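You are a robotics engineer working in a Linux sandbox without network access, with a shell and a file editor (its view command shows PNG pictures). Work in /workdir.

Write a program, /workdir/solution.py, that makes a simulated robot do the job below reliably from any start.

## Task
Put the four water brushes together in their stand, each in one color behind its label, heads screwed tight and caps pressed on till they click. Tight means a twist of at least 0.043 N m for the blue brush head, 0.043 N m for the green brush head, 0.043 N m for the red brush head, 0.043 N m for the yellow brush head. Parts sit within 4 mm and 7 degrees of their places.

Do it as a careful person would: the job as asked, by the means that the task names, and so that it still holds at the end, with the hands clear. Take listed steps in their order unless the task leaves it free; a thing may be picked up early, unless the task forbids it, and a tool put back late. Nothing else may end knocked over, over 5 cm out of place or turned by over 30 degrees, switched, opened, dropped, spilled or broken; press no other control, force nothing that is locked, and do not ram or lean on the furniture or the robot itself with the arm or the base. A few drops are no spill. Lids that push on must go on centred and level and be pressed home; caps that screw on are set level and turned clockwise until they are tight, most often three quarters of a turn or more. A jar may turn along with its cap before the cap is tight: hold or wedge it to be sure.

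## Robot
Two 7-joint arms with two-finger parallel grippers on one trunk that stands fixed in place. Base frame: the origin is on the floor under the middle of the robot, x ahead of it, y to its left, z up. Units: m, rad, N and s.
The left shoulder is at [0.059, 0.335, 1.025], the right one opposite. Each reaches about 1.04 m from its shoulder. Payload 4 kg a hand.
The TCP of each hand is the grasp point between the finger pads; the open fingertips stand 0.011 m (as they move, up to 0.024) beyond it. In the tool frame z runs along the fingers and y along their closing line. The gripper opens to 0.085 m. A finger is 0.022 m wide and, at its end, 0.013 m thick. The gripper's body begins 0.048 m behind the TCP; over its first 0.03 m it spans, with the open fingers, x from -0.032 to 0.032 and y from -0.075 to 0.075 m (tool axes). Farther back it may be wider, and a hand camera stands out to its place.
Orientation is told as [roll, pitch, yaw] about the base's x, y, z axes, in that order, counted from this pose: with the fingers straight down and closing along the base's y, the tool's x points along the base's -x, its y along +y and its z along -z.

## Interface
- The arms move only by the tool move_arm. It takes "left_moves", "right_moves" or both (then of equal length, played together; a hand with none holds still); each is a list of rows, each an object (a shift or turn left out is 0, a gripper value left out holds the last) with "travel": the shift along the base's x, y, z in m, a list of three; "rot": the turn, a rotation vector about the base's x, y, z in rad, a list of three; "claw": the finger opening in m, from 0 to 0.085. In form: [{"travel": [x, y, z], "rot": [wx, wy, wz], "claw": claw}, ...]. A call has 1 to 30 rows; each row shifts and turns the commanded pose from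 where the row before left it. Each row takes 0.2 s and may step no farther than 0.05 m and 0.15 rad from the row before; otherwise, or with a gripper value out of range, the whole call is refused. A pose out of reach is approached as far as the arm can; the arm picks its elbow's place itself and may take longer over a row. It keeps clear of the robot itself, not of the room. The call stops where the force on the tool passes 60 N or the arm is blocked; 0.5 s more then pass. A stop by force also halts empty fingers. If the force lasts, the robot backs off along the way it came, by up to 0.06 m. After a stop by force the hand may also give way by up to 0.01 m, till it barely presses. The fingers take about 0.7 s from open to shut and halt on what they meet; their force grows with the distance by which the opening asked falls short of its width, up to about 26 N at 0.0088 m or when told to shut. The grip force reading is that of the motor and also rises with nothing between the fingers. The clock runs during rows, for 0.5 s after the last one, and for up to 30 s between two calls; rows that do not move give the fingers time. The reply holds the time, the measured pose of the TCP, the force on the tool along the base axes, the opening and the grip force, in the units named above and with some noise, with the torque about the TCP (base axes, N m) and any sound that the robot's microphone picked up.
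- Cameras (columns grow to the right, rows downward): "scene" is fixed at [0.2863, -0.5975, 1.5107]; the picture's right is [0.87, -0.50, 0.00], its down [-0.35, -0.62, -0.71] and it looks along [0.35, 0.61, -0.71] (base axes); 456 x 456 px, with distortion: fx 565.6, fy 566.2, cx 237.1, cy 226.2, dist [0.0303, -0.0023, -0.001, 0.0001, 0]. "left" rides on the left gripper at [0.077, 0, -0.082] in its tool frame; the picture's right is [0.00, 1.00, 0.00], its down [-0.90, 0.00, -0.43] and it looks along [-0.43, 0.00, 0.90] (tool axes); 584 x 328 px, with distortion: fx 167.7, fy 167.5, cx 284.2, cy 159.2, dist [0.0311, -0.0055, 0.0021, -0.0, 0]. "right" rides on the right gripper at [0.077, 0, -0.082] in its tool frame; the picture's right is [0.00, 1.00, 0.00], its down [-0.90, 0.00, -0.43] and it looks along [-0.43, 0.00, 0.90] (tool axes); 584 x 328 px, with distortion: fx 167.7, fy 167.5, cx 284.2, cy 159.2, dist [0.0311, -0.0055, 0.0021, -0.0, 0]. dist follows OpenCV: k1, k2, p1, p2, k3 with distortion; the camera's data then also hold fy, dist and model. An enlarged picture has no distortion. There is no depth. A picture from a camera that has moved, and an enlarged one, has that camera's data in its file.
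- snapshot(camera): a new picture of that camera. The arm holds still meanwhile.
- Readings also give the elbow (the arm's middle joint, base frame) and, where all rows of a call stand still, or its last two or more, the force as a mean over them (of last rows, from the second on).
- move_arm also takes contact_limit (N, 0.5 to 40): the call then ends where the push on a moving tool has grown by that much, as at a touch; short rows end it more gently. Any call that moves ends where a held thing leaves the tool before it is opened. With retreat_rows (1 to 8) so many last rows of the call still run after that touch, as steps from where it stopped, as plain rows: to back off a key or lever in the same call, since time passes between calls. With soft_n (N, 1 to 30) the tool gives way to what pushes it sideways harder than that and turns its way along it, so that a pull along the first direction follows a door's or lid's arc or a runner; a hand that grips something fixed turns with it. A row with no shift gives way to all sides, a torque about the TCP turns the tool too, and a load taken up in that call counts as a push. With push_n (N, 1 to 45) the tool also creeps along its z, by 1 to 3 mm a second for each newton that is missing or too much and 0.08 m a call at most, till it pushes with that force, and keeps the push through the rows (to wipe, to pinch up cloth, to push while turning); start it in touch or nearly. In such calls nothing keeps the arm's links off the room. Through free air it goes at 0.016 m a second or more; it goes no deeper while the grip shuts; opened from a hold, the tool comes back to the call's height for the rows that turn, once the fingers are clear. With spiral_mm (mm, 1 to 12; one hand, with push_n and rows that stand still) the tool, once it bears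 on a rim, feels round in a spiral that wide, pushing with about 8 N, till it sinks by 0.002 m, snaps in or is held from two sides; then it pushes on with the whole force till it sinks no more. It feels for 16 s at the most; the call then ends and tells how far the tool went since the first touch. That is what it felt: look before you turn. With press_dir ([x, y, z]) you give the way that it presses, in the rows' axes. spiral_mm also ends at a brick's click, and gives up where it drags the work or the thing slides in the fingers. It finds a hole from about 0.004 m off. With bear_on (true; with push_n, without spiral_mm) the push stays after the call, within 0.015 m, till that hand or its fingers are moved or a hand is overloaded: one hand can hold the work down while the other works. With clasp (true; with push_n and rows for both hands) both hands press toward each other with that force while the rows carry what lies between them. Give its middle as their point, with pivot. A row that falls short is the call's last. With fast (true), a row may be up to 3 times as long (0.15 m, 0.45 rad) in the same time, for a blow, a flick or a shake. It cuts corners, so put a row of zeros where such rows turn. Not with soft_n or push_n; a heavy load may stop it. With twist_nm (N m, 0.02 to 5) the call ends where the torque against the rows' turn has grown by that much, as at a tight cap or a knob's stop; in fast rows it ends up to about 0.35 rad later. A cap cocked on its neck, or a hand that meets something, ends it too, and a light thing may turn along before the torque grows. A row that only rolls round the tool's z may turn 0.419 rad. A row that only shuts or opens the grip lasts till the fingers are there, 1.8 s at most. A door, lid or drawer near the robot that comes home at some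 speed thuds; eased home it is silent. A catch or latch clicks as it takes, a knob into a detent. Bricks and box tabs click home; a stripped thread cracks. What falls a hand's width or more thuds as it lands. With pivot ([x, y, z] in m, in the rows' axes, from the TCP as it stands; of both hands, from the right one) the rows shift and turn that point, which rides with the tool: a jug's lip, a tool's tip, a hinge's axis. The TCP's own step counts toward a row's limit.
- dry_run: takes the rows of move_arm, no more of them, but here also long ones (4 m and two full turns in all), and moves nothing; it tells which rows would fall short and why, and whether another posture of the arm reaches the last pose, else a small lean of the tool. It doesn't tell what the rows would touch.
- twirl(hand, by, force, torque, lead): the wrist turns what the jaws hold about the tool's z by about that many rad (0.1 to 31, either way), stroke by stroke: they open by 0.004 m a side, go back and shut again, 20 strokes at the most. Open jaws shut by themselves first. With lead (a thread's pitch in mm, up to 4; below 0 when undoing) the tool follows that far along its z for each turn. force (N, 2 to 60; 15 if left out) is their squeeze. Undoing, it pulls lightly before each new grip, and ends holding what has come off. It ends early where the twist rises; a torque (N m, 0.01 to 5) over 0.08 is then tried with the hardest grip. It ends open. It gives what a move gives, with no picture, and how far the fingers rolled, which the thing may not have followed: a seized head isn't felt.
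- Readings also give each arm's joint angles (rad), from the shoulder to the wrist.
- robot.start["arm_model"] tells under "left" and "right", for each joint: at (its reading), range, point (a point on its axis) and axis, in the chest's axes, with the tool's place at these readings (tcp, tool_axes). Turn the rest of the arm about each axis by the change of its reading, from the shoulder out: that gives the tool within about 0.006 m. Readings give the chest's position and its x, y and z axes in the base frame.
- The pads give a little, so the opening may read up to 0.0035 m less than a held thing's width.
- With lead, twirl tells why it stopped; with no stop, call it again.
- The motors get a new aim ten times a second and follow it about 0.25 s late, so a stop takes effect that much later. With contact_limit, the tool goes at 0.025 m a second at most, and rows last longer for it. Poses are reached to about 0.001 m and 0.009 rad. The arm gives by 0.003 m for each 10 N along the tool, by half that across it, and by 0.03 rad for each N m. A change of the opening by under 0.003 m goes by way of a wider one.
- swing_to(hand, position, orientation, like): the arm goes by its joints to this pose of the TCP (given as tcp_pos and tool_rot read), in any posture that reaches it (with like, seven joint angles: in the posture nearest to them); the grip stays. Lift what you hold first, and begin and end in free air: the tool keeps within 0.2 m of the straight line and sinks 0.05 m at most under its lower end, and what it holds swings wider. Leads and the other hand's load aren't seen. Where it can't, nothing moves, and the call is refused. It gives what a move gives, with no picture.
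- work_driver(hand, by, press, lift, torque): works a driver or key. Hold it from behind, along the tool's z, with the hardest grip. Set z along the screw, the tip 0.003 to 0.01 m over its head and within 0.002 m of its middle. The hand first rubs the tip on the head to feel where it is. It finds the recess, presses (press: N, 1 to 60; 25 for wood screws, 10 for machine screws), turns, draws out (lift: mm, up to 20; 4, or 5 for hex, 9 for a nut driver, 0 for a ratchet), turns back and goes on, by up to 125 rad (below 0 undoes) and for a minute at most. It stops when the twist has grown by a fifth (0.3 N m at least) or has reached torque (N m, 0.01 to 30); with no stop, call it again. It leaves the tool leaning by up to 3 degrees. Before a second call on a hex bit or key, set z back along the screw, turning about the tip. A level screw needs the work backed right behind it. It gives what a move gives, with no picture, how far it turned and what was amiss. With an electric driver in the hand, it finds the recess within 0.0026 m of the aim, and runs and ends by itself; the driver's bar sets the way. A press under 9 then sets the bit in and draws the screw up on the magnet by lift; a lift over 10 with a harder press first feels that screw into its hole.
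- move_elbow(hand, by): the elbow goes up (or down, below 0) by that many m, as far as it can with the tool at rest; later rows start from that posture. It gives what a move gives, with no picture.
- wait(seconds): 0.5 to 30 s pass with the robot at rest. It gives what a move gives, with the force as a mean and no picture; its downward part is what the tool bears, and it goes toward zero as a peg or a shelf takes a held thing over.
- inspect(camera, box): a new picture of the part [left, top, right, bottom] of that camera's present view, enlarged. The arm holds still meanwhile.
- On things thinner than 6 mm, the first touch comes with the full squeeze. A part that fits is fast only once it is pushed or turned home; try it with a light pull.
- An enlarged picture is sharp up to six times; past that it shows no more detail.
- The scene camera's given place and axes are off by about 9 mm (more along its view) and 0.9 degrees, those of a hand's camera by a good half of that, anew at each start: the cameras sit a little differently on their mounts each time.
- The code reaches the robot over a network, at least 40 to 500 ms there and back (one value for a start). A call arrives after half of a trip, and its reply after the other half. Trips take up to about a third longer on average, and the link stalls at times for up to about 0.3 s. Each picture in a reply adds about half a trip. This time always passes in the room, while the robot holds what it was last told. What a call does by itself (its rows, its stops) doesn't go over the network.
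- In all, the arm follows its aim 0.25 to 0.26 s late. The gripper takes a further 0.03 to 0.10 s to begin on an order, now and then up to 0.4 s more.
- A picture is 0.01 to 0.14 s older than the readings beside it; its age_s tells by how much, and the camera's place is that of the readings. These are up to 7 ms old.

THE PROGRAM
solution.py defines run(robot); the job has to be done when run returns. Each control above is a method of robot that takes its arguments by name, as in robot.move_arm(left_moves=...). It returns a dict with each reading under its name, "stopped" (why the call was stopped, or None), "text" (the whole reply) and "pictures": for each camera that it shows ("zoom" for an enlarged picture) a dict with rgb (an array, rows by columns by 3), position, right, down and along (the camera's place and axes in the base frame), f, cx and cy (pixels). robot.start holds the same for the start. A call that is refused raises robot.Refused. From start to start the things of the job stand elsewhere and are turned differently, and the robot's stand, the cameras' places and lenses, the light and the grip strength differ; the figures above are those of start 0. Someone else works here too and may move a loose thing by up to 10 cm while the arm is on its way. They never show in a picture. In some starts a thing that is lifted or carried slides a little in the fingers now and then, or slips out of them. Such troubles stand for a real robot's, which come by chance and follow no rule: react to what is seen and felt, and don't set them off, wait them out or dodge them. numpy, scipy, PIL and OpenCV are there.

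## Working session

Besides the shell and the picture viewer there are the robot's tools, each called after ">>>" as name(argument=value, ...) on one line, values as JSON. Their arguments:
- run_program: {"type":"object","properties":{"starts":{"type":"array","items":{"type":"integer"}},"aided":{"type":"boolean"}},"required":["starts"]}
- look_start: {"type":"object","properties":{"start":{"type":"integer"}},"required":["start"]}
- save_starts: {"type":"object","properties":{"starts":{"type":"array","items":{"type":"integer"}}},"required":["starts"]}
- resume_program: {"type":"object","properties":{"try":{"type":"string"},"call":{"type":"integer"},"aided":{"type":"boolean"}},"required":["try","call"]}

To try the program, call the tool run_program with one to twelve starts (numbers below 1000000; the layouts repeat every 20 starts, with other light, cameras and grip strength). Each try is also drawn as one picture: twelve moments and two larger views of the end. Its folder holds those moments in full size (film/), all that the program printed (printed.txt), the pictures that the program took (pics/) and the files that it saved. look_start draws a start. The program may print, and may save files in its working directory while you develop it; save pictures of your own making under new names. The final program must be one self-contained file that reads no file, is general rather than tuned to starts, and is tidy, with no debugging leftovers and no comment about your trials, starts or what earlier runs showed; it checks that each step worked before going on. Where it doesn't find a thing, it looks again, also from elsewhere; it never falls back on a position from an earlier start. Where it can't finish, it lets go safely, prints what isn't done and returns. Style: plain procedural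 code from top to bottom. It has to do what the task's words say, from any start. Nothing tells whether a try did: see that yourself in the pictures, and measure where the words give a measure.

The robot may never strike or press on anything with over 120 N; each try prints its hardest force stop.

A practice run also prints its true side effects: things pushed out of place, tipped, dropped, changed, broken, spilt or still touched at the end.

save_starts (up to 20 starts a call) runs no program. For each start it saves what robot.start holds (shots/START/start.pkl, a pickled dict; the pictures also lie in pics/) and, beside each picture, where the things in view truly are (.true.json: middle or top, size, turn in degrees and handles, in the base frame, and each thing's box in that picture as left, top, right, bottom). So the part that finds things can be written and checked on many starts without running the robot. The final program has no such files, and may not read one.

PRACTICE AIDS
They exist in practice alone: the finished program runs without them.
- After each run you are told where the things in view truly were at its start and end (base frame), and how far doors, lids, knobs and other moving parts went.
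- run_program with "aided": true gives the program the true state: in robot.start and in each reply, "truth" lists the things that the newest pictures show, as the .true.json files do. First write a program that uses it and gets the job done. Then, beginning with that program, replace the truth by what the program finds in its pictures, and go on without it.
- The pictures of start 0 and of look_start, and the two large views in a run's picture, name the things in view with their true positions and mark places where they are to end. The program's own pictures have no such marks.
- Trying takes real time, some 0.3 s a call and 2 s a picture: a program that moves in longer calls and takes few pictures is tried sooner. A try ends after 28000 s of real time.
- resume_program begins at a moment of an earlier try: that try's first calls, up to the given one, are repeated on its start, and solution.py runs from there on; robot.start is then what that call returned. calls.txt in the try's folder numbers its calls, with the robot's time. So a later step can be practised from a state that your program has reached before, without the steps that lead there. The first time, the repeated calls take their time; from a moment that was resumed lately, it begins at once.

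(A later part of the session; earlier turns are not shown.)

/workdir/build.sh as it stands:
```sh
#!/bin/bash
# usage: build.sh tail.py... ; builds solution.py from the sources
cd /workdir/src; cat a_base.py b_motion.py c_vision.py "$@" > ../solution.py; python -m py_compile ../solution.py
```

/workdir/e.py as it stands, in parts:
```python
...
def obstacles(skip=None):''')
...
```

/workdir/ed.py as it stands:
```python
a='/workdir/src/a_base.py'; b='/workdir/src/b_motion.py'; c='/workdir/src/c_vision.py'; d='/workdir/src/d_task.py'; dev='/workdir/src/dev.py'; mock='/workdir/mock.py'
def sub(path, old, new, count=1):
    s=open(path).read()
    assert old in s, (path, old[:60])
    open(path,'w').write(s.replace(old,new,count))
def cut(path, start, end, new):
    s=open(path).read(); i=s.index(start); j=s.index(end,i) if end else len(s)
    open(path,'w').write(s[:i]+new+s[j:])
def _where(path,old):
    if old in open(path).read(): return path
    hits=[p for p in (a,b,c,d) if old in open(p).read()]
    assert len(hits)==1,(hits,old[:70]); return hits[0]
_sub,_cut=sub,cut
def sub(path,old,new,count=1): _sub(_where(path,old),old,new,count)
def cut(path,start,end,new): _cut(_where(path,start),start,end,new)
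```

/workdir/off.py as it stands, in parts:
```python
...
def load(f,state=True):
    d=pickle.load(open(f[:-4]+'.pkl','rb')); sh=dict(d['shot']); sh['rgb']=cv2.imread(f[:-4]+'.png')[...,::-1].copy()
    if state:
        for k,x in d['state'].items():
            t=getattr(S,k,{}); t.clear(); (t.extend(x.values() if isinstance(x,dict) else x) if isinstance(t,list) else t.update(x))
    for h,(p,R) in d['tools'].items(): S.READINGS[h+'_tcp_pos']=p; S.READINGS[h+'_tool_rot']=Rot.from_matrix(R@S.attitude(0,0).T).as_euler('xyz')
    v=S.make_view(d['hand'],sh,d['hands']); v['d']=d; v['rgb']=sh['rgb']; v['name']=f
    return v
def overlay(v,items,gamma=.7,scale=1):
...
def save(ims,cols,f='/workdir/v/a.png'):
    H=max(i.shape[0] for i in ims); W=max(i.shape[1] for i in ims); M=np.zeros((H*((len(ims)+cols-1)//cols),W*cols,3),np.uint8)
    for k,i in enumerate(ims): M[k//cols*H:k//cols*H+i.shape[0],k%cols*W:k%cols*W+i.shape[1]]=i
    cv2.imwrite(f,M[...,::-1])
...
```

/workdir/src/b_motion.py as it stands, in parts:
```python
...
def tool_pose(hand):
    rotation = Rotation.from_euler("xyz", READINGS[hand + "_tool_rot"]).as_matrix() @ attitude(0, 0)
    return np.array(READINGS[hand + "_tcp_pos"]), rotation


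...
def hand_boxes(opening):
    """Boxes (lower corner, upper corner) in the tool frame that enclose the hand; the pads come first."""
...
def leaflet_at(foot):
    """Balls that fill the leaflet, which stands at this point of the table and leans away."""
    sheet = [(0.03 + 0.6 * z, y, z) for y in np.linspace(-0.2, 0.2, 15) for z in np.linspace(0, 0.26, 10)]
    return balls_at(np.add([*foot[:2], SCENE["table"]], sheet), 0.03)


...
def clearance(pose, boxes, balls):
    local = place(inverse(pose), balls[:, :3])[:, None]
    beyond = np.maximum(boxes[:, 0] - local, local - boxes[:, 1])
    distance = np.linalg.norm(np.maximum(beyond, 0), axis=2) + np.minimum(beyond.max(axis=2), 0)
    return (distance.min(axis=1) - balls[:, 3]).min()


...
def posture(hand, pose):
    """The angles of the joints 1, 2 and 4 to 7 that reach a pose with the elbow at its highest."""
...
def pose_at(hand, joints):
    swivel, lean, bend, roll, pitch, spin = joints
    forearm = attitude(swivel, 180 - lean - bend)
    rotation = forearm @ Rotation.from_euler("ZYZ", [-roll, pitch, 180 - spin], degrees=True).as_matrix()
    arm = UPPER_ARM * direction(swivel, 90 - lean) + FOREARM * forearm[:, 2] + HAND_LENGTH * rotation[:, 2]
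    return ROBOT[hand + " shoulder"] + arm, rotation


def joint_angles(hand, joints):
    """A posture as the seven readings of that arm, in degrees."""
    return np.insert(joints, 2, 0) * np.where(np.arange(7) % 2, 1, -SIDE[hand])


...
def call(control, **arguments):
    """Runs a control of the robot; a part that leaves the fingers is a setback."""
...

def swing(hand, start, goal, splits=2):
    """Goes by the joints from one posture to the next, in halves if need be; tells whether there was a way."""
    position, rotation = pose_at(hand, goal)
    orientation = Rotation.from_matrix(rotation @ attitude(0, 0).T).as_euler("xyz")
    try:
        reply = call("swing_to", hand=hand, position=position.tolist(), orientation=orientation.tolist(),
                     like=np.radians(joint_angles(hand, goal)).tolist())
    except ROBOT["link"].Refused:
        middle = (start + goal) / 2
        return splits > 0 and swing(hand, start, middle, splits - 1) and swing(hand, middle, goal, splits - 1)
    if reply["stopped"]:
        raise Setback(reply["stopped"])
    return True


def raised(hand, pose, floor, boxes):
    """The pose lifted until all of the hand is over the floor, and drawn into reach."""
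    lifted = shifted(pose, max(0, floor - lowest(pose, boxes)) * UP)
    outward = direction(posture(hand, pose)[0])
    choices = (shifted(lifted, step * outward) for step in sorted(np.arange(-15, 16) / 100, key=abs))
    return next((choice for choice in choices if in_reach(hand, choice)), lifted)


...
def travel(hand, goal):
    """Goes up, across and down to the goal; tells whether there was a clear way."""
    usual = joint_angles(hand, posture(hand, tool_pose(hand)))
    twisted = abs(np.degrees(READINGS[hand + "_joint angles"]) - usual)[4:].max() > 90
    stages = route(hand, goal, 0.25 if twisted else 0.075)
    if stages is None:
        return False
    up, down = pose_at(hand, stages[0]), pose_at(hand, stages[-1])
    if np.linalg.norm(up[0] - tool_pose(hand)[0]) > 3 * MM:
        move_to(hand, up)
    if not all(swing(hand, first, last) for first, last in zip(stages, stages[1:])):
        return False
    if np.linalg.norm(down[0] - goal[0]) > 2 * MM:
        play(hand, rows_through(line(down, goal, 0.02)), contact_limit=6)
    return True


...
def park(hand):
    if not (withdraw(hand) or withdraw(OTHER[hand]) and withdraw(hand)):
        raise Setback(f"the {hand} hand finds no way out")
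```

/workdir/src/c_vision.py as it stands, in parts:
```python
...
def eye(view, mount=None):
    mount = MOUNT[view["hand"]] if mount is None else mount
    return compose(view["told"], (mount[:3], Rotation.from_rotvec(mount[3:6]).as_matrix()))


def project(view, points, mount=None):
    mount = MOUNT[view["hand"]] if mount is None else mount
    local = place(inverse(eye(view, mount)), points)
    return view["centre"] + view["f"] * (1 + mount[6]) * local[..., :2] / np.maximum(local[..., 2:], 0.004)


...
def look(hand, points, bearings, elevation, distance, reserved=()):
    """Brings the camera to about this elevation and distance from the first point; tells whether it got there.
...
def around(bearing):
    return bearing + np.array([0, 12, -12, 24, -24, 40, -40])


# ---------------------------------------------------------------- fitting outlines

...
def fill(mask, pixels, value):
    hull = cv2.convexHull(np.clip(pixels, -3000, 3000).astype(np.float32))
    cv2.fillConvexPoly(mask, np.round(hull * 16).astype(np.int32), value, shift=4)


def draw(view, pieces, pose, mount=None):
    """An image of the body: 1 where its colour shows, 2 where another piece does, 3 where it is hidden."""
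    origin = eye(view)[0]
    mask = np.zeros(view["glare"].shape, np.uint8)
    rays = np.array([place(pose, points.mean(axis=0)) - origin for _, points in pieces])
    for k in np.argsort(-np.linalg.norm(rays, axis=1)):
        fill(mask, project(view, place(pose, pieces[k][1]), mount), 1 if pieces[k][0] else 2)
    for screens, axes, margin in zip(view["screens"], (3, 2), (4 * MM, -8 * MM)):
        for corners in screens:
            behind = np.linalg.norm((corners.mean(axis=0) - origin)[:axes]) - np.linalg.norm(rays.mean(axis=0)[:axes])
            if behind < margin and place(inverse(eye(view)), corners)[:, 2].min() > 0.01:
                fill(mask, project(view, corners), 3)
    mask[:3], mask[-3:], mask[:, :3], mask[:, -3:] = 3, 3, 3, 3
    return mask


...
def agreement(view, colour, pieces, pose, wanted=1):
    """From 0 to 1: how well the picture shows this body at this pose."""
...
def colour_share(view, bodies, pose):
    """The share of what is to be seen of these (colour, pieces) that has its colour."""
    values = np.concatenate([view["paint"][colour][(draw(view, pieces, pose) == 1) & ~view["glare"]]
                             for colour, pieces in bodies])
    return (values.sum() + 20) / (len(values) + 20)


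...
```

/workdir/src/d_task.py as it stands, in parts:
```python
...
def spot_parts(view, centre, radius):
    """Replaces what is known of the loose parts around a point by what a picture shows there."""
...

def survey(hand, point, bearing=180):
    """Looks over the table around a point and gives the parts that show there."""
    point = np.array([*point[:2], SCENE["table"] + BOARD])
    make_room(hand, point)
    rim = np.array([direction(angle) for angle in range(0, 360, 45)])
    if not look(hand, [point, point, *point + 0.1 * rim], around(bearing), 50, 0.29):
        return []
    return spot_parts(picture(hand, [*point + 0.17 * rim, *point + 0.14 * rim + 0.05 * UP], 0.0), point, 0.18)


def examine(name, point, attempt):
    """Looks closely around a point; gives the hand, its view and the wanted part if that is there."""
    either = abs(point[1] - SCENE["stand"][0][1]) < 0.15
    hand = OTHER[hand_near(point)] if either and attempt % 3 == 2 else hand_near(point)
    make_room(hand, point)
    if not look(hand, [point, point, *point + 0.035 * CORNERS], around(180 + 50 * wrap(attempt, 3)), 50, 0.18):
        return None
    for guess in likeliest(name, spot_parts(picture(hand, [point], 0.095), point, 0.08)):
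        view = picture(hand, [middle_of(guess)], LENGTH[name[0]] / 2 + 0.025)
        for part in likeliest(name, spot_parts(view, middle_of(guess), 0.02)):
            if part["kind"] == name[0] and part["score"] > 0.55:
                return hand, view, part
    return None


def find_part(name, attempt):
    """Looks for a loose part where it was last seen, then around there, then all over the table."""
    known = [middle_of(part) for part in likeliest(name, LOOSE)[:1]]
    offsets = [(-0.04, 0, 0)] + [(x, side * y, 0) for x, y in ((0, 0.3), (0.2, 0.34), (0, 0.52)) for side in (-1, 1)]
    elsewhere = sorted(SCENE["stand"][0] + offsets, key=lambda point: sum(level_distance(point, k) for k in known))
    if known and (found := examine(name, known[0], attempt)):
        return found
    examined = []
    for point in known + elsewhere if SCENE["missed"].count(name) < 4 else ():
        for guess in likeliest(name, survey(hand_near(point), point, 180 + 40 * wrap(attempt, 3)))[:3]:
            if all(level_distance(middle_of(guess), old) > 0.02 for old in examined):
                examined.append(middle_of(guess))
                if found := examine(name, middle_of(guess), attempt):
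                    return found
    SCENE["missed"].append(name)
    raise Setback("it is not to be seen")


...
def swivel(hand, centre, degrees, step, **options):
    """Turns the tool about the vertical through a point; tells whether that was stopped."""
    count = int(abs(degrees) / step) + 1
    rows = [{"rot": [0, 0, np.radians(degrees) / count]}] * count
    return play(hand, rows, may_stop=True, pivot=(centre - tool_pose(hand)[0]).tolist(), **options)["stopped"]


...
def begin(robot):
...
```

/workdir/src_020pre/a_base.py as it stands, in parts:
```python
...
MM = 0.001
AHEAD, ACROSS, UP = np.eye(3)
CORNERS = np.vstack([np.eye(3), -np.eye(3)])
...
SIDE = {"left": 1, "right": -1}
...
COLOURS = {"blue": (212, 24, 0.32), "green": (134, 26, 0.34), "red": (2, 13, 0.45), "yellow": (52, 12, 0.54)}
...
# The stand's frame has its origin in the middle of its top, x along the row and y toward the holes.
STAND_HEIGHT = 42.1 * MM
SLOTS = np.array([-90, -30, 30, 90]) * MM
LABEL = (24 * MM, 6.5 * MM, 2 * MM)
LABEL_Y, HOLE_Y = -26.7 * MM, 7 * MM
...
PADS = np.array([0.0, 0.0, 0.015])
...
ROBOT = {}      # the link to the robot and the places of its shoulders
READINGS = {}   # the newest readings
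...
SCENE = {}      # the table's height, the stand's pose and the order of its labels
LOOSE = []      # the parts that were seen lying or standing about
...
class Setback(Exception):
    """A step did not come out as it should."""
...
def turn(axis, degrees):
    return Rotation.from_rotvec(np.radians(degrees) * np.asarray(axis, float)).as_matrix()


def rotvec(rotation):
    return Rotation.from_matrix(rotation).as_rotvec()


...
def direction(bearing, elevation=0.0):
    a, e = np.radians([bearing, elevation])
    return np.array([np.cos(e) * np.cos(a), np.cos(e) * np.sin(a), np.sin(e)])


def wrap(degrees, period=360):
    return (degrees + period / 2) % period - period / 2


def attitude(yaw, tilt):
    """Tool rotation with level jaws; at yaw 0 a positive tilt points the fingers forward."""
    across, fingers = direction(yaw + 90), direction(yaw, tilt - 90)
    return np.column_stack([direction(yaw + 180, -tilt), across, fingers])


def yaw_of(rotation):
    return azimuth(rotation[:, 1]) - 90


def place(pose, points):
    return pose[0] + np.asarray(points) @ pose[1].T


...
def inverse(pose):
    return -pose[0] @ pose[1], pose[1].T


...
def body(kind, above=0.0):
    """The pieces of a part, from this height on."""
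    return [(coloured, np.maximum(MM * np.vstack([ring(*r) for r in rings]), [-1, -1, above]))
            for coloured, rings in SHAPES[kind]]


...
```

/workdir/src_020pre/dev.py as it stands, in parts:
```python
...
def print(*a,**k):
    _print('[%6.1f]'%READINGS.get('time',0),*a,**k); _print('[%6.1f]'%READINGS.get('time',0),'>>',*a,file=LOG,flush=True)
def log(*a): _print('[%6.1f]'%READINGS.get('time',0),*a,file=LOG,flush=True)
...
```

View /workdir/v/a.png

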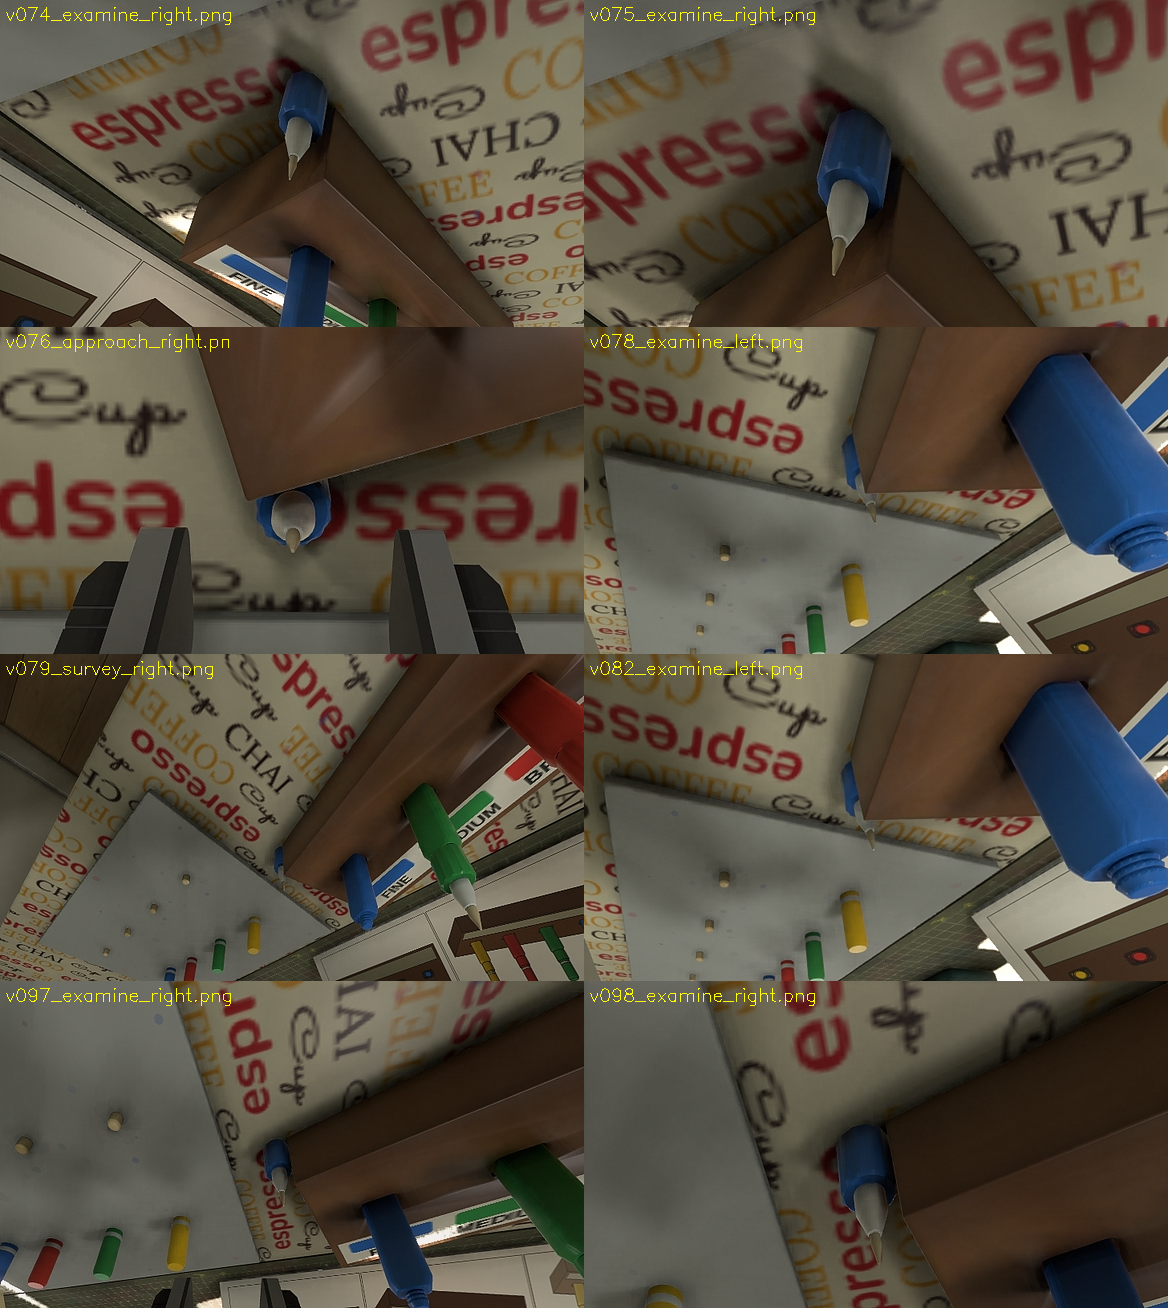

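```bash
cd /workdir; cat > sw.py <<'E'
import pickle,re,sys,glob; from off import *
st=pickle.load(open('shots/0/start.pkl','rb'))
def fk(h,q):
    m=st['arm_model'][h]; R=np.eye(3); p=np.zeros(3)
    for a,pt,ax,x in zip(m['at'],m['point'],m['axis'],q):
        Q=Rot.from_rotvec((x-a)*np.array(ax)).as_matrix(); p=p+R@(np.array(pt)-Q@np.array(pt)); R=R@Q
    A=np.array(m['tool_axes']); return np.array(st['chest position'])+p+R@np.array(m['tcp']), R@A.T
def refine(h,q,p,yaw,tilt):
    from scipy.optimize import least_squares
    f=lambda x:np.r_[(fk(h,x)[0]-p)/.001,(x-q)/.03,wrapd(S.yaw_of(fk(h,x)[1])-yaw)/.5,(np.degrees(np.arcsin(-fk(h,x)[1][2,0]))-tilt)/.5,fk(h,x)[1][2,1]/.01]
    return least_squares(f,q).x
wrapd=S.wrap
if __name__=='__main__':
  for run,v,h,a,b in (('020_start31','v059_check_home_left','right',([0.1,1.1,-1.1,0.8,0.7,1.3,0.6],[0.6974,0.0224,0.9421],-104,-23),([0.5,0.7,-0.0,1.3,0.5,1.0,1.1],[0.6598,-0.1074,0.9164],-69,19)),
                    ('020_start23','v073_check_home_left','right',([-0.0,1.1,-1.3,1.0,0.9,1.6,1.8],[0.5774,-0.079,0.9396],-22,-6),([0.9,0.4,0.0,1.8,0.9,0.7,1.6],[0.526,-0.003,0.9921],0,40))):
    load(f'runs/{run}/{v}.png'); qa=refine(h,np.array(a[0]),*a[1:]); qb=refine(h,np.array(b[0]),*b[1:]); print(run,qa,qb)
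    for s in np.linspace(0,1,11):
        P=fk(h,qa+s*(qb-qa)); M=S.pose_at(h,(1-s)*S.posture(h,fk(h,qa))+s*S.posture(h,fk(h,qb)))
        print('%.1f'%s,P[0],'room %.1f'%(1e3*S.clearance(P,S.hand_boxes(.031),S.obstacles())),'| planned',M[0],'room %.1f'%(1e3*S.clearance(M,S.hand_boxes(.031),S.obstacles())))
E
./build.sh d_task.py; python sw.py; python -c "
import pickle;m=pickle.load(open('/workdir/shots/0/start.pkl','rb'))['arm_model']['right'];print(m)"
```

```text
020_start31 [ 0.08   1.124 -1.097  0.756  0.707  1.268  0.618] [ 0.492  0.84  -0.065  1.058  0.429  1.218  1.254]
0.0 [0.697 0.022 0.942] room 17.4 | planned [0.697 0.022 0.942] room 17.4
0.1 [0.687 0.021 0.928] room 4.7 | planned [0.69  0.01  0.932] room 13.5
0.2 [0.678 0.015 0.915] room -5.0 | planned [ 0.684 -0.003  0.924] room 12.1
0.3 [0.671 0.007 0.905] room 0.4 | planned [ 0.678 -0.016  0.918] room 24.3
0.4 [ 0.666 -0.004  0.898] room 8.2 | planned [ 0.673 -0.03   0.913] room 27.3
0.5 [ 0.663 -0.017  0.893] room 9.7 | planned [ 0.668 -0.044  0.909] room 24.5
0.6 [ 0.66  -0.033  0.892] room 7.5 | planned [ 0.665 -0.057  0.908] room 24.4
0.7 [ 0.659 -0.05   0.893] room 8.4 | planned [ 0.662 -0.071  0.907] room 24.4
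0.8 [ 0.658 -0.069  0.898] room 18.7 | planned [ 0.66  -0.084  0.909] room 26.0
0.9 [ 0.658 -0.088  0.905] room 21.1 | planned [ 0.658 -0.097  0.911] room 24.6
1.0 [ 0.657 -0.109  0.915] room 28.5 | planned [ 0.657 -0.109  0.915] room 28.5
020_start23 [-0.02   1.076 -1.29   1.025  0.906  1.634  1.807] [0.888 0.407 0.005 1.782 0.907 0.683 1.607]
0.0 [ 0.578 -0.079  0.94 ] room 16.9 | planned [ 0.578 -0.079  0.94 ] room 16.9
0.1 [ 0.57  -0.053  0.931] room 3.2 | planned [ 0.575 -0.083  0.938] room 12.7
0.2 [ 0.563 -0.032  0.924] room -3.2 | planned [ 0.573 -0.086  0.938] room 10.6
0.3 [ 0.557 -0.017  0.922] room 10.5 | planned [ 0.572 -0.086  0.942] room 12.4
0.4 [ 0.552 -0.005  0.922] room 3.0 | planned [ 0.571 -0.084  0.947] room 17.4
0.5 [0.548 0.002 0.927] room 6.8 | planned [ 0.57  -0.078  0.954] room 25.5
0.6 [0.544 0.006 0.935] room 13.9 | planned [ 0.567 -0.069  0.962] room 35.4
0.7 [0.54  0.007 0.947] room 22.4 | planned [ 0.562 -0.057  0.971] room 41.6
0.8 [0.536 0.006 0.961] room 35.4 | planned [ 0.554 -0.041  0.979] room 47.4
0.9 [0.532 0.003 0.976] room 51.8 | planned [ 0.542 -0.023  0.986] room 59.0
1.0 [ 0.526 -0.003  0.992] room 70.1 | planned [ 0.526 -0.003  0.992] room 70.1
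{'at': [0.01501, 0.29618, -0.60144, 1.37043, 0.16616, 1.52507, 2.53788], 'range': [[-3.05433, 3.05433], [-2.19911, 2.19911], [-3.05433, 3.05433], [0.03491, 2.53073], [-3.05433, 3.05433], [-2.04204, 2.04204], [-3.05433, 3.05433]], 'point': [[0.06, -0.33, -0.1284], [0.0601, -0.3354, 0.0], [0.1216, -0.3408, 0.2012], [0.1794, -0.3347, 0.4035], [0.3473, -0.2113, 0.3951], [0.4344, -0.1512, 0.3902], [0.4343, -0.151, 0.2228]], 'axis': [[0.0, 0.0, 1.0], [-0.015, 0.9999, 0.0], [-0.2918, -0.0044, -0.9565], [-0.5535, 0.8163, 0.1651], [-0.8225, -0.5669, 0.0455], [-0.5675, 0.8234, 0.0], [-0.0001, 0.0, 1.0]], 'slides': [False, False, False, False, False, False, False], 'tcp': [0.4343, -0.151, 0.0807], 'tool_axes': [[-1.0, 0.0004, -0.0001], [0.0004, 1.0, 0.0], [0.0001, 0.0, -1.0]]}
```

```bash
cd /workdir; python - <<'E'
import re,glob,collections
H=collections.Counter(); who=collections.Counter()
for f in glob.glob('runs/020_*/log.txt'):
    last={}
    for l in open(f):
        m=re.search(r"\d+ (move_arm|swing_to|wait) (\[.*?\]) (left|right) .* j (\[.*?\])",l)
        if not m: continue
        j=eval(m[4])
        if m[1]=='swing_to' and m[3] in last: H[round(abs(last[m[3]][2]),1)]+=1
        last[m[3]]=j
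print(sorted(H.items()))
E
cat > src/z_elbow.py <<'E'


def run(robot):
    begin(robot)
    np.set_printoptions(precision=3, suppress=True, linewidth=200)
    SCENE["stand"] = (np.array([0.6, 0, 0.802]), turn(UP, -90)); SCENE["slots"] = dict(zip(COLOURS, SLOTS)); SCENE["leaflet"] = leaflet_at([0.75, 0])
    def lift(hand, by=0.3):
        p, t, j = tool_pose(hand), READINGS["time"], np.array(READINGS[hand + "_joint angles"])
        try: r = call("move_elbow", hand=hand, by=by)
        except robot.Refused as e: print("refused", e); return
        q = tool_pose(hand)
        print(hand, by, j, "->", np.array(READINGS[hand + "_joint angles"]), "usual", np.radians(joint_angles(hand, posture(hand, q))), "moved", 1e3 * (q[0] - p[0]), "%.2f deg" % np.degrees(np.linalg.norm(rotvec(q[1] @ p[1].T))), "%.1f s" % (READINGS["time"] - t), r["stopped"],
              [l for l in r["text"].split("\n") if not l.startswith(("left_", "right_", "chest", "time"))])
    lift("left"); lift("right"); lift("right")
    park("left")
    for pos, yaw, tilt in (((0.69, 0.02, 0.99), 80, -23), ((0.57, -0.08, 0.99), -30, -6), ((0.5, 0.05, 0.99), 40, 15), ((0.6, -0.25, 0.95), 0, 0)):
        travel("right", (np.array(pos), attitude(yaw, tilt)))
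        c = place(tool_pose("right"), PADS)
        for k in range(4):
            swivel("right", c, -170, 8.4); swivel("right", c, 170, 22, fast=True)
        swivel("right", c, -100, 8.4)
        lift("right"); lift("right")
E
./build.sh d_task.py z_elbow.py
```

```text
[(0.0, 1669), (0.1, 85), (0.2, 1), (0.3, 4), (0.4, 10), (0.5, 10), (0.6, 8), (0.7, 10), (0.8, 8), (1.0, 4), (1.1, 6), (1.2, 1), (1.3, 5), (1.4, 3), (1.5, 2), (1.6, 1)]
```

>>> run_program(starts=[4], aided=true)

```text
start 4: the program ran to its end; ended at 173 s after 49 calls; force stops 0; side effects: none; picture: runs/021_start4/film.png
truly, at the start (base frame, m): water brush stand middle [0.567, 0.012, 0.781], turned -86.0 degrees; blue brush barrel middle [0.605, 0.251, 0.782], turned 0.0 degrees; green brush barrel middle [0.497, 0.251, 0.782], turned 0.0 degrees; red brush barrel middle [0.659, 0.361, 0.782], turned 0.0 degrees; yellow brush barrel middle [0.551, 0.361, 0.782], turned 0.0 degrees; blue brush head middle [0.528, -0.27, 0.792], turned -90.0 degrees; blue brush cap middle [0.63, -0.384, 0.789], turned -57.0 degrees; green brush head middle [0.528, -0.39, 0.793], turned -90.0 degrees; green brush cap middle [0.629, -0.258, 0.789], turned -44.0 degrees; red brush head middle [0.528, -0.21, 0.795], turned -90.0 degrees; red brush cap middle [0.618, -0.33, 0.789], turned -90.0 degrees; yellow brush head middle [0.515, -0.334, 0.794], turned 29.0 degrees; yellow brush cap middle [0.618, -0.21, 0.789], turned -90.0 degrees; brush head board middle [0.578, -0.3, 0.771], turned -90.0 degrees; brush barrel board middle [0.578, 0.3, 0.768], turned -90.0 degrees; water brush leaflet middle [0.822, 0.0, 0.895], turned -90.0 degrees
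truly, at the end (base frame, m): water brush stand middle [0.567, 0.012, 0.781], turned -86.0 degrees; blue brush barrel middle [0.605, 0.251, 0.782], turned 0.0 degrees; green brush barrel middle [0.497, 0.251, 0.782], turned 0.0 degrees; red brush barrel middle [0.659, 0.361, 0.782], turned 0.0 degrees; yellow brush barrel middle [0.551, 0.361, 0.782], turned 0.0 degrees; blue brush head middle [0.528, -0.27, 0.792], turned -90.0 degrees; blue brush cap middle [0.63, -0.384, 0.789], turned -57.0 degrees; green brush head middle [0.528, -0.39, 0.793], turned -90.0 degrees; green brush cap middle [0.629, -0.258, 0.789], turned -44.0 degrees; red brush head middle [0.528, -0.21, 0.795], turned -90.0 degrees; red brush cap middle [0.618, -0.33, 0.789], turned -90.0 degrees; yellow brush head middle [0.515, -0.334, 0.794], turned 29.0 degrees; yellow brush cap middle [0.618, -0.21, 0.789], turned -90.0 degrees; brush barrel board middle [0.578, 0.3, 0.768], turned -90.0 degrees; water brush leaflet middle [0.822, 0.0, 0.895], turned -90.0 degrees; brush head board middle [0.578, -0.3, 0.771], turned -90.0 degrees
 1.513  0.148  1.283  2.782] -> [-0.058  0.375 -0.4    1.513  0.15   1.283  2.782] usual [0.233 0.35  0.    1.515 0.    1.277 2.908] moved [ 0.  -0.2  0. ] 0.00 deg 1.0 s None ['right hand out of reach, approached as far as the arm can: row 1']
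right 0.3 [-0.473  0.585 -1.159  1.508  0.541  1.401  0.67 ] -> [ 0.211  0.337 -0.009  1.534  0.005  1.269  1.169] usual [0.232 0.343 0.    1.525 0.003 1.273 1.157] moved [-0.2  0.  -0.1] 0.23 deg 3.1 s None ['right hand out of reach, approached as far as the arm can: row 1']
right 0.3 [ 0.211  0.337 -0.009  1.534  0.005  1.269  1.169] -> [ 0.209  0.337 -0.01   1.534  0.005  1.269  1.168] usual [0.231 0.343 0.    1.525 0.003 1.273 1.157] moved [ 0.1  0.  -0.2] 0.00 deg 1.0 s None ['right hand out of reach, approached as far as the arm can: row 1']
right 0.3 [-0.002  0.752 -0.913  1.208  0.572  1.333  0.024] -> [ 0.274  0.611 -0.297  1.22   0.138  1.232  0.318] usual [ 0.443  0.599  0.     1.211 -0.048  1.236  0.438] moved [ 0.3 -0.2  0.3] 0.23 deg 2.2 s None ['right hand out of reach, approached as far as the arm can: row 1']
right 0.3 [ 0.274  0.611 -0.297  1.22   0.138  1.232  0.318] -> [ 0.274  0.613 -0.297  1.22   0.14   1.232  0.316] usual [ 0.443  0.599  0.     1.212 -0.048  1.235  0.438] moved [ 0.   0.  -0.2] 0.00 deg 1.0 s None ['right hand out of reach, approached as far as the arm can: row 1']
right 0.3 [ 0.065  0.873 -1.107  1.108  0.857  1.578 -1.878] -> [ 0.342  0.675 -0.356  1.121  0.332  1.381 -1.571] usual [ 0.525  0.656  0.     1.11   0.107  1.359 -1.43 ] moved [ 0.3 -0.3 -0.3] 0.25 deg 2.4 s None ['right hand out of reach, approached as far as the arm can: row 1']
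right 0.3 [ 0.342  0.675 -0.356  1.121  0.332  1.381 -1.571] -> [ 0.482  0.648 -0.07   1.129  0.152  1.351 -1.452] usual [ 0.525  0.655  0.     1.113  0.107  1.355 -1.43 ] moved [-0.1  0.1 -0.1] 0.11 deg 1.5 s None ['right hand out of reach, approached as far as the arm can: row 1']
right 0.3 [ 0.445  0.731 -0.086  0.974  0.112  1.52  -2.559] -> [ 0.445  0.731 -0.087  0.972  0.113  1.52  -2.555] usual [ 0.491  0.739  0.     0.955  0.057  1.528 -2.53 ] moved [ 0.1 -0.2 -0.2] 0.06 deg 1.0 s None ['right hand out of reach, approached as far as the arm can: row 1']
right 0.3 [ 0.445  0.731 -0.087  0.972  0.113  1.52  -2.555] -> [ 0.445  0.731 -0.087  0.972  0.113  1.52  -2.555] usual [ 0.491  0.739  0.     0.954  0.057  1.529 -2.529] moved [0.  0.  0.2] 0.00 deg 1.0 s None ['right hand out of reach, approached as far as the arm can: row 1']
```

```bash
cd /workdir; cat > e.py <<'E'
from ed import *
cut(b,'def swing(hand, start, goal, splits=2):','def raised(','''def swing(hand, pose, angles):
    """Goes by the joints to a pose, in the posture nearest to seven angles; tells whether there was a way."""
    orientation = Rotation.from_matrix(pose[1] @ attitude(0, 0).T).as_euler("xyz")
    try:
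        reply = call("swing_to", hand=hand, position=pose[0].tolist(), orientation=orientation.tolist(),
                     like=np.radians(angles).tolist())
    except ROBOT["link"].Refused:
        return False
    if reply["stopped"]:
        raise Setback(reply["stopped"])
    return True


def swing_between(hand, start, goal, splits=2):
    """Goes from one posture to the next, in halves if need be; tells whether there was a way."""
    if swing(hand, pose_at(hand, goal), joint_angles(hand, goal)):
        return True
    middle = (start + goal) / 2
    return splits > 0 and all(swing_between(hand, *half, splits - 1) for half in ((start, middle), (middle, goal)))


def raise_elbow(hand):
    """Brings the arm into the posture that ways are planned for, in steps so small that the tool stays put."""
    pose, now = tool_pose(hand), np.degrees(READINGS[hand + "_joint angles"])
    steps = np.linspace(now, joint_angles(hand, posture(hand, pose)), int(abs(now[2]) / 14 + 1.5))
    return all(swing(hand, pose, angles) for angles in steps[1:])


''')
sub(b,'''    if not all(swing(hand, first, last) for first, last in zip(stages, stages[1:])):''','''    if not (raise_elbow(hand) and all(swing_between(hand, *leg) for leg in zip(stages, stages[1:]))):''')
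sub(a,'''STAND_HEIGHT = 42.1 * MM
''','''STAND_HEIGHT = 42.1 * MM
STAND_HALF = np.array([125, 50]) * MM
''')
sub(c,'''    mask[:3], mask[-3:], mask[:, :3], mask[:, -3:] = 3, 3, 3, 3''','''    if behind_stand(origin + rays[0], origin):
        block = list(itertools.product(*zip(-STAND_HALF, STAND_HALF), (-STAND_HEIGHT, 0)))
        fill(mask, project(view, place(SCENE["stand"], block)), 3)
    mask[:3], mask[-3:], mask[:, :3], mask[:, -3:] = 3, 3, 3, 3''')
sub(c,'''def draw(view, pieces, pose, mount=None):''','''def behind_stand(point, origin):
    """Whether a point lies beside the stand, before a wall of it that is turned away from the origin."""
    point, origin = place(inverse(SCENE["stand"]), [point, origin])
    beyond = abs(point[:2]) - STAND_HALF
    wall = beyond.argmax()
    return point[2] < -0.01 and beyond[wall] > 0 and np.sign(point[wall]) * origin[wall] < STAND_HALF[wall]


def draw(view, pieces, pose, mount=None):''')
sub(d,'''def survey(hand, point, bearing=180):''','''def open_bearings(point, preferred):
    """Bearings to look at a point of the table from; those that lead across the stand come last."""
    def across(bearing):
        return (abs(place(inverse(SCENE["stand"]), point + 0.035 * direction(bearing))[:2]) < STAND_HALF + 0.005).all()

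    return sorted(range(0, 360, 12), key=lambda bearing: (across(bearing), abs(wrap(bearing - preferred))))[:8]


def survey(hand, point, bearing=180):''')
sub(d,'''around(bearing), 50, 0.29)''','''open_bearings(point, bearing), 50, 0.29)''')
sub(d,'''    if not look(hand, [point, point, *point + 0.035 * CORNERS], around(180 + 50 * wrap(attempt, 3)), 50, 0.18):''','''    bearings = open_bearings(point, 180 + 50 * wrap(attempt, 3))
    if not look(hand, [point, point, *point + 0.035 * CORNERS], bearings, 50, 0.18):''')
E
python e.py; grep -n "around(" src/*.py | grep -v "^src/z"; ./build.sh d_task.py
cat > t.py <<'E'
from sw import *
from scipy.optimize import least_squares
def ik(h,P,like):
    f=lambda x:np.r_[(fk(h,x)[0]-P[0])*1e3,S.rotvec(fk(h,x)[1]@P[1].T)*300,x-like]
    return least_squares(f,like).x
for q in ([0.08,1.124,-1.097,0.756,0.707,1.268,0.618],[-0.02,1.076,-1.29,1.025,0.906,1.634,1.807],[-0.473,0.585,-1.159,1.508,0.541,1.401,0.67],[0.342,0.675,-0.356,1.121,0.332,1.381,-1.571],[0.065,0.873,-1.107,1.108,0.857,1.578,-1.878]):
    q=np.array(q); h='right'; P=fk(h,q); now=np.degrees(q); dev=[]
    for like in np.linspace(now,S.joint_angles(h,S.posture(h,P)),int(abs(now[2])/14+1.5))[1:]:
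        n=ik(h,P,np.radians(like)); dev.append((round(1e3*np.linalg.norm(fk(h,(q+n)/2)[0]-P[0]),1),round(n[2],2))); q=n
    print(dev)
E
python t.py
```

```text
src/c_vision.py:117:def around(bearing):
src/d_task.py:406:        if not look(hand, points, around(180 - SIDE[hand] * (25 - extra) + aside), 26, 0.19):
[(np.float64(2.6), np.float64(-0.83)), (np.float64(2.7), np.float64(-0.56)), (np.float64(2.6), np.float64(-0.28)), (np.float64(2.6), np.float64(-0.0))]
[(np.float64(1.9), np.float64(-1.05)), (np.float64(2.2), np.float64(-0.79)), (np.float64(2.2), np.float64(-0.53)), (np.float64(2.0), np.float64(-0.26)), (np.float64(1.9), np.float64(-0.0))]
[(np.float64(1.5), np.float64(-0.95)), (np.float64(1.5), np.float64(-0.71)), (np.float64(1.2), np.float64(-0.47)), (np.float64(1.0), np.float64(-0.23)), (np.float64(0.8), np.float64(0.0))]
[(np.float64(3.2), np.float64(-0.0))]
[(np.float64(1.4), np.float64(-0.9)), (np.float64(1.5), np.float64(-0.68)), (np.float64(1.4), np.float64(-0.45)), (np.float64(1.3), np.float64(-0.22)), (np.float64(1.2), np.float64(-0.0))]
```

```bash
cd /workdir; cat > e.py <<'E'
from ed import *
cut(c,'def around(bearing):','# ---------------------------------------------------------------- fitting outlines','')
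sub(d,'''        if not look(hand, points, around(180 - SIDE[hand] * (25 - extra) + aside), 26, 0.19):''','''        bearings = 180 - SIDE[hand] * (25 - extra) + aside + np.array([0, 12, -12, 24, -24, 40, -40])
        if not look(hand, points, bearings, 26, 0.19):''')
sub(d,'''    offsets = [(-0.04, 0, 0)] + [(x, side * y, 0) for x, y in ((0, 0.3), (0.2, 0.34), (0, 0.52)) for side in (-1, 1)]
''','''    offsets = [(-0.04, 0, 0), (0.075, 0, 0)]
    offsets += [(x, side * y, 0) for x, y in ((0, 0.3), (0.2, 0.34), (0, 0.52)) for side in (-1, 1)]
''')
E
python e.py; ./build.sh d_task.py
cat > t.py <<'E'
from off import *
ims=[]
for n in (74,75,76,78,79,81,82,97,98):
    v=load(glob.glob(f'runs/020_start40/v{n:03d}_*.png')[0]); pose=(np.array([.625,-.0804,.76]),np.eye(3))
    S.LOOSE.clear(); f=S.spot_parts(v,pose[0],.05)
    print(n,'share %.2f agree %.2f'%(S.colour_share(v,[('blue',S.body('head'))],pose),S.agreement(v,'blue',S.body('head'),pose)),[(p['kind'],p['colour'],p['pose'][0].round(3).tolist(),round(p['score'],2)) for p in f])
    m=S.draw(v,S.body('head'),pose); im=overlay(v,[(S.body('head'),pose,(255,255,0))]); im[m==3]=im[m==3]//2+[0,40,0]; ims.append(im)
save([cv2.resize(i,None,fx=.7,fy=.7) for i in ims],3)
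E
python t.py; W=200 ./tl.sh 020_start40 1146 1262 | grep -v "swing_to\|wait \[\|inspect" | cut -c1-200 | tail -62
```

```text
74 share 0.83 agree 0.70 [('head', 'blue', [0.625, -0.08, 0.76], np.float64(0.71))]
75 share 0.82 agree 0.70 [('head', 'blue', [0.625, -0.08, 0.76], np.float64(0.7))]
76 share 0.66 agree 0.38 []
78 share 0.72 agree 0.28 [('head', 'blue', [0.621, -0.073, 0.768], np.float64(0.65))]
79 share 0.72 agree 0.46 [('head', 'blue', [0.635, -0.068, 0.768], np.float64(0.76))]
81 share 0.72 agree 0.50 [('head', 'blue', [0.625, -0.08, 0.76], np.float64(0.49)), ('cap', 'red', [0.573, -0.092, 0.76], np.float64(0.32))]
82 share 0.71 agree 0.24 [('head', 'blue', [0.621, -0.073, 0.768], np.float64(0.66))]
97 share 0.73 agree 0.43 [('head', 'blue', [0.625, -0.08, 0.76], np.float64(0.48))]
98 share 0.74 agree 0.55 [('head', 'blue', [0.625, -0.08, 0.76], np.float64(0.66))]
[1156.0] # spot_parts (3.1s) r 0.180
[1166.2] VIEW v107_survey_right skew [-0.8, -0.2, 0.4]
[1166.2] # spot_parts (2.5s) r 0.180
 cap blue mid [662.8, -323.9, 788.9] axis [0.0, 0.0, 1.0] floor 8.0 score 0.82 true ([0.663, -0.324, 0.789], [0.768, 0.81], 0, 8.0)
 head blue mid [625.2, -79.8, 786.9] axis [0.0, 0.0, 1.0] floor 0.0 score 0.73 true ([0.625, -0.08, 0.784], [0.76, 0.808], 0, -30.0)
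 cap green mid [667.7, -220.1, 788.9] axis [0.0, 0.0, 1.0] floor 8.0 score 0.81 true ([0.668, -0.22, 0.789], [0.768, 0.81], 0, -90.0)
 cap red mid [667.7, -280.0, 788.9] axis [0.0, 0.0, 1.0] floor 8.0 score 0.83 true ([0.668, -0.28, 0.789], [0.768, 0.81], 0, -90.0)
 cap yellow mid [667.7, -160.2, 788.9] axis [0.0, 0.0, 1.0] floor 8.0 score 0.83 true ([0.668, -0.16, 0.789], [0.768, 0.81], 0, -90.0)
[1170.1] 678 [look, travel] right 1 {} p [ 0.4826 -0.3646 0.9036] yaw -120 tilt -40 F [-0.1, -0.3, -0.3] M [-0.04, -0.01, -0.02] w 0.0307 j [-0.5, 0.5, 0.0, 2.0, -0.9, 0.9, 2.3] 
[1177.4] 681 [look, travel] right 3 {contact_limit: 6} p [ 0.6508 -0.169 0.8576] yaw -0 tilt 20 F [0.0, 0.3, 0.5] M [0.01, -0.01, -0.01] w 0.0307 j [0.3, 0.7, -0.0, 1.6, 0.2, 0.6, 2.6] 
[1178.4] VIEW v108_examine_right skew [-1.4, -0.1, -0.2]
[1178.4] # spot_parts (0.7s) r 0.080
 head blue mid [625.1, -80.3, 786.9] axis [0.0, 0.0, 1.0] floor 0.0 score 0.67 true ([0.625, -0.08, 0.784], [0.76, 0.808], 0, -30.0)
[1180.3] VIEW v109_examine_right skew [-1.4, -0.1, -0.2]
[1180.3] # spot_parts (0.3s) r 0.020
 head blue mid [625.2, -80.2, 786.9] axis [0.0, 0.0, 1.0] floor 0.0 score 0.73 true ([0.625, -0.08, 0.784], [0.76, 0.808], 0, -30.0)
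[1180.3] # choose_grip (1.5s) (right, tried, 1, ([625.2, -80.2, 780.2], yaw, -90, tilt, -30, at, 20.3, open, 31.0, makeshift, False, peg, 1.0, room, 6.0))
[1183.0] 686 [hover_over, set_opening] right 1 {} p [ 0.6507 -0.1687 0.858 ] yaw -0 tilt 20 F [-0.6, -0.3, 0.5] M [0.01, -0.01, -0.03] w 0.0307 j [0.3, 0.7, -0.0, 1.6, 0.2, 0.6, 2.6] 
[1183.8] 687 [hover_over, travel] right 1 {} p [ 0.6512 -0.1686 0.8903] yaw -0 tilt 20 F [-0.4, -0.7, -0.2] M [-0.01, 0.0, -0.01] w 0.0307 j [0.3, 0.6, -0.0, 1.5, 0.2, 0.6, 2.7] 
[1189.6] 689 [hover_over, travel] right 3 {contact_limit: 6} p [ 0.6253 -0.0881 0.8479] yaw -90 tilt -30 F [0.5, 0.1, -0.4] M [0.02, 0.0, 0.01] w 0.0307 j [0.1, 0.9, -0.1, 1.3, -0.6, 0.9, 1.8] 
[1190.6] VIEW v110_approach_right skew [-0.7, -0.2, 0.0]
[1190.6] # colour_share (0.0s) (1, 0.7)
[1190.6] # fit_either_way (0.2s) (shift, [0.1, 0.0, 0.0], head blue mid [625.4, -80.2, 786.9] axis [0.0, 0.0, 1.0] floor 0.0 score 0.69 true ([0.625, -0.08, 0.784], [0.76, 0.808], 0, -30.0))
[1193.6] 692 [fetch, close_on] right 6 {contact_limit: 4} p [ 0.6252 -0.0878 0.7942] yaw -90 tilt -30 F [-0.5, -0.2, -0.5] M [0.0, 0.01, 0.0] w 0.0307 j [0.1, 0.9, -0.1, 1.4, -0.6, 0.8, 1.8] 
[1194.8] 693 [close_on, set_opening] right 1 {} p [ 0.6243 -0.0892 0.7956] yaw -90 tilt -30 F [-2.2, -3.7, 0.8] M [0.0, 0.01, 0.02] w 0.0157 j [0.1, 0.9, -0.1, 1.4, -0.6, 0.8, 1.8] 
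[1196.2] 694 [mount, fetch] right 4 {} p [ 0.6244 -0.0878 0.8249] yaw -90 tilt -30 F [0.5, 0.6, -0.7] M [-0.02, 0.0, -0.01] w 0.0157 j [0.1, 0.9, -0.1, 1.4, -0.6, 0.9, 1.8] 
[1202.4] 697 [aim, travel] right 3 {} p [ 0.6239 -0.0872 0.9227] yaw -90 tilt -30 F [0.6, 0.1, 0.1] M [-0.02, 0.03, -0.01] w 0.0157 j [0.1, 0.8, -0.0, 1.3, -0.6, 1.1, 1.7] 
[1206.8] 700 [aim, travel] right 1 {contact_limit: 6} p [ 0.6507 -0.0335 0.9092] yaw -63 tilt -30 F [0.0, -0.8, -0.7] M [0.0, 0.03, 0.01] w 0.0157 j [0.2, 1.1, -0.0, 0.7, -0.5, 1.5, 1.8] 
[1207.8] VIEW v111_aim_left skew [-0.7, 1.8, -0.5]
[1207.8] # colour_share (0.0s) (4, 0.92)
[1207.8] # colour_share (0.0s) (4, 0.79)
[1207.8] # fit_stand (0.2s) (True, [0.92, 0.02], [628.4, 61.3, 802.0], 106.81, [0.629, 0.064, 0.781], 108.0)
[1209.2] VIEW v112_measure_grip_right skew [-0.8, -0.7, 0.2]
[1209.2] # measure_grip head blue shift [0.9, -0.1, 3.1] turn 2.3 score 0.82 0.77 bottom [646.0, -24.7, 873.3] true ([0.647, -0.025, 0.897], [0.873, 0.921], 0, -3.0)
[1211.1] 706 [aim, travel] right 1 {} p [ 0.6504 -0.0332 0.9253] yaw -63 tilt -30 F [0.0, 0.2, 0.1] M [0.02, 0.0, -0.04] w 0.0157 j [0.2, 1.1, -0.0, 0.6, -0.5, 1.6, 1.8] 
[1213.1] 708 [aim, travel] right 1 {contact_limit: 6} p [ 0.6511 -0.0343 0.9112] yaw -63 tilt -28 F [-0.7, -0.7, -0.6] M [0.0, 0.01, 0.01] w 0.0157 j [0.2, 1.1, -0.0, 0.7, -0.5, 1.5, 1.8] 
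[1214.1] VIEW v113_aim_left skew [-0.7, 1.8, -0.6]
[1214.1] # colour_share (0.0s) (4, 0.92)
[1214.1] # colour_share (0.0s) (4, 0.82)
[1214.1] # fit_stand (0.2s) (True, [0.87, 0.19], [627.6, 63.7, 802.0], 106.82, [0.629, 0.064, 0.781], 108.0)
[1215.5] VIEW v114_measure_grip_right skew [-0.9, -0.2, 0.1]
[1215.5] # measure_grip head blue shift [-0.4, 0.1, -0.2] turn -1.5 score 0.79 0.81 bottom [647.6, -27.2, 875.7] true ([0.647, -0.027, 0.9], [0.875, 0.924], 2, -4.0)
[1215.5] # locate (0.2s) (barrel, blue, 2, rel, [-2.3, -0.1, -0.3], lean, [-0.0, -0.4], score 0.82)
[1216.9] 713 [mount, aim] right 2 {contact_limit: 4} p [ 0.6519 -0.0347 0.9004] yaw -63 tilt -29 F [0.2, 0.1, 0.9] M [0.02, 0.0, -0.01] w 0.0157 j [0.2, 1.1, -0.0, 0.7, -0.5, 1.5, 1.8] 
[1217.7] 714 [aim, settle] right 1 {} p [ 0.6521 -0.0353 0.8996] yaw -63 tilt -29 F [-0.9, 0.3, -0.6] M [0.01, 0.0, -0.03] w 0.0157 j [0.2, 1.1, -0.0, 0.7, -0.5, 1.5, 1.8] 
[1217.7] # aim (1.5s) (mouth, [647.7, -27.1, 861.6], bottom-mouth, [0.3, -0.4, 2.4], yaws, 297, 177)
[1220.2] 715 [enter, press] right 10 {push_n: 4} p [ 0.6526 -0.0353 0.8975] yaw -63 tilt -29 F [0.9, 0.0, 4.1] M [0.07, 0.04, -0.01] w 0.0157 j [0.2, 1.1, -0.0, 0.7, -0.5, 1.5, 1.9] 
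[1220.2] # press (0.0s) [1.7, -2.8, 8.0]
[1237.2] 716 [enter, press] right 2 {push_n: 8, spiral_mm: 3} p [ 0.65 -0.0343 0.8972] yaw -64 tilt -29 F [0.4, 0.3, 9.8] M [0.08, 0.02, -0.01] w 0.0157 j [0.2, 1.1, -0.1, 0.7, -0.4, 1.5, 1.8] [the ri
[1237.2] # press (0.0s) [-0.6, -1.7, 7.7]
[1238.4] 717 [mount, enter] right 3 {} p [ 0.6478 -0.0349 0.9054] yaw -63 tilt -29 F [-0.1, -0.2, -0.7] M [0.0, 0.01, -0.02] w 0.0157 j [0.2, 1.1, -0.1, 0.7, -0.4, 1.5, 1.8] 
[1239.4] VIEW v115_enter_left skew [-0.6, 1.8, -0.6]
[1239.4] # locate (0.1s) (barrel, blue, 1, rel, [-0.3, -1.7, 0.0], lean, [0.2, 0.5], score 0.82)
[1239.4] >> blue head: it did not go into its place
[1239.4] === MOUNT head blue 5
[1242.5] 720 [look, travel] left 5 {} p [0.7057 0.0818 1.0885] yaw -90 tilt 60 F [0.0, -0.3, 0.7] M [0.01, 0.01, 0.01] w 0.033 j [-0.0, 0.9, -0.0, 0.8, -1.0, 1.5, -1.5] 
[1251.3] 723 [look, travel] left 5 {contact_limit: 6} p [0.5758 0.0413 0.9827] yaw -60 tilt 50 F [0.1, -0.2, 0.2] M [0.0, 0.02, 0.03] w 0.033 j [0.1, 0.5, -0.1, 1.9, -1.4, 0.6, -1.2] 
[1252.3] VIEW v116_check_stack_left skew [-1.1, 1.6, -0.3]
[1252.3] # colour_share (0.0s) (4, 0.86)
[1252.3] # fit_stand (0.2s) (True, [0.69], [629.1, 64.0, 802.0], 107.25, [0.629, 0.064, 0.781], 108.0)
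[1252.3] # locate (0.1s) (barrel, blue, 1, rel, [0.2, 0.0, 0.4], lean, [-0.3, -0.2], score 0.70)
[1254.4] 726 [look, travel] left 3 {} p [0.5757 0.0411 1.0693] yaw -60 tilt 50 F [0.5, 0.0, 0.0] M [0.03, 0.0, 0.0] w 0.033 j [0.2, 0.3, 0.0, 1.8, -1.1, 0.7, -1.6] 
```

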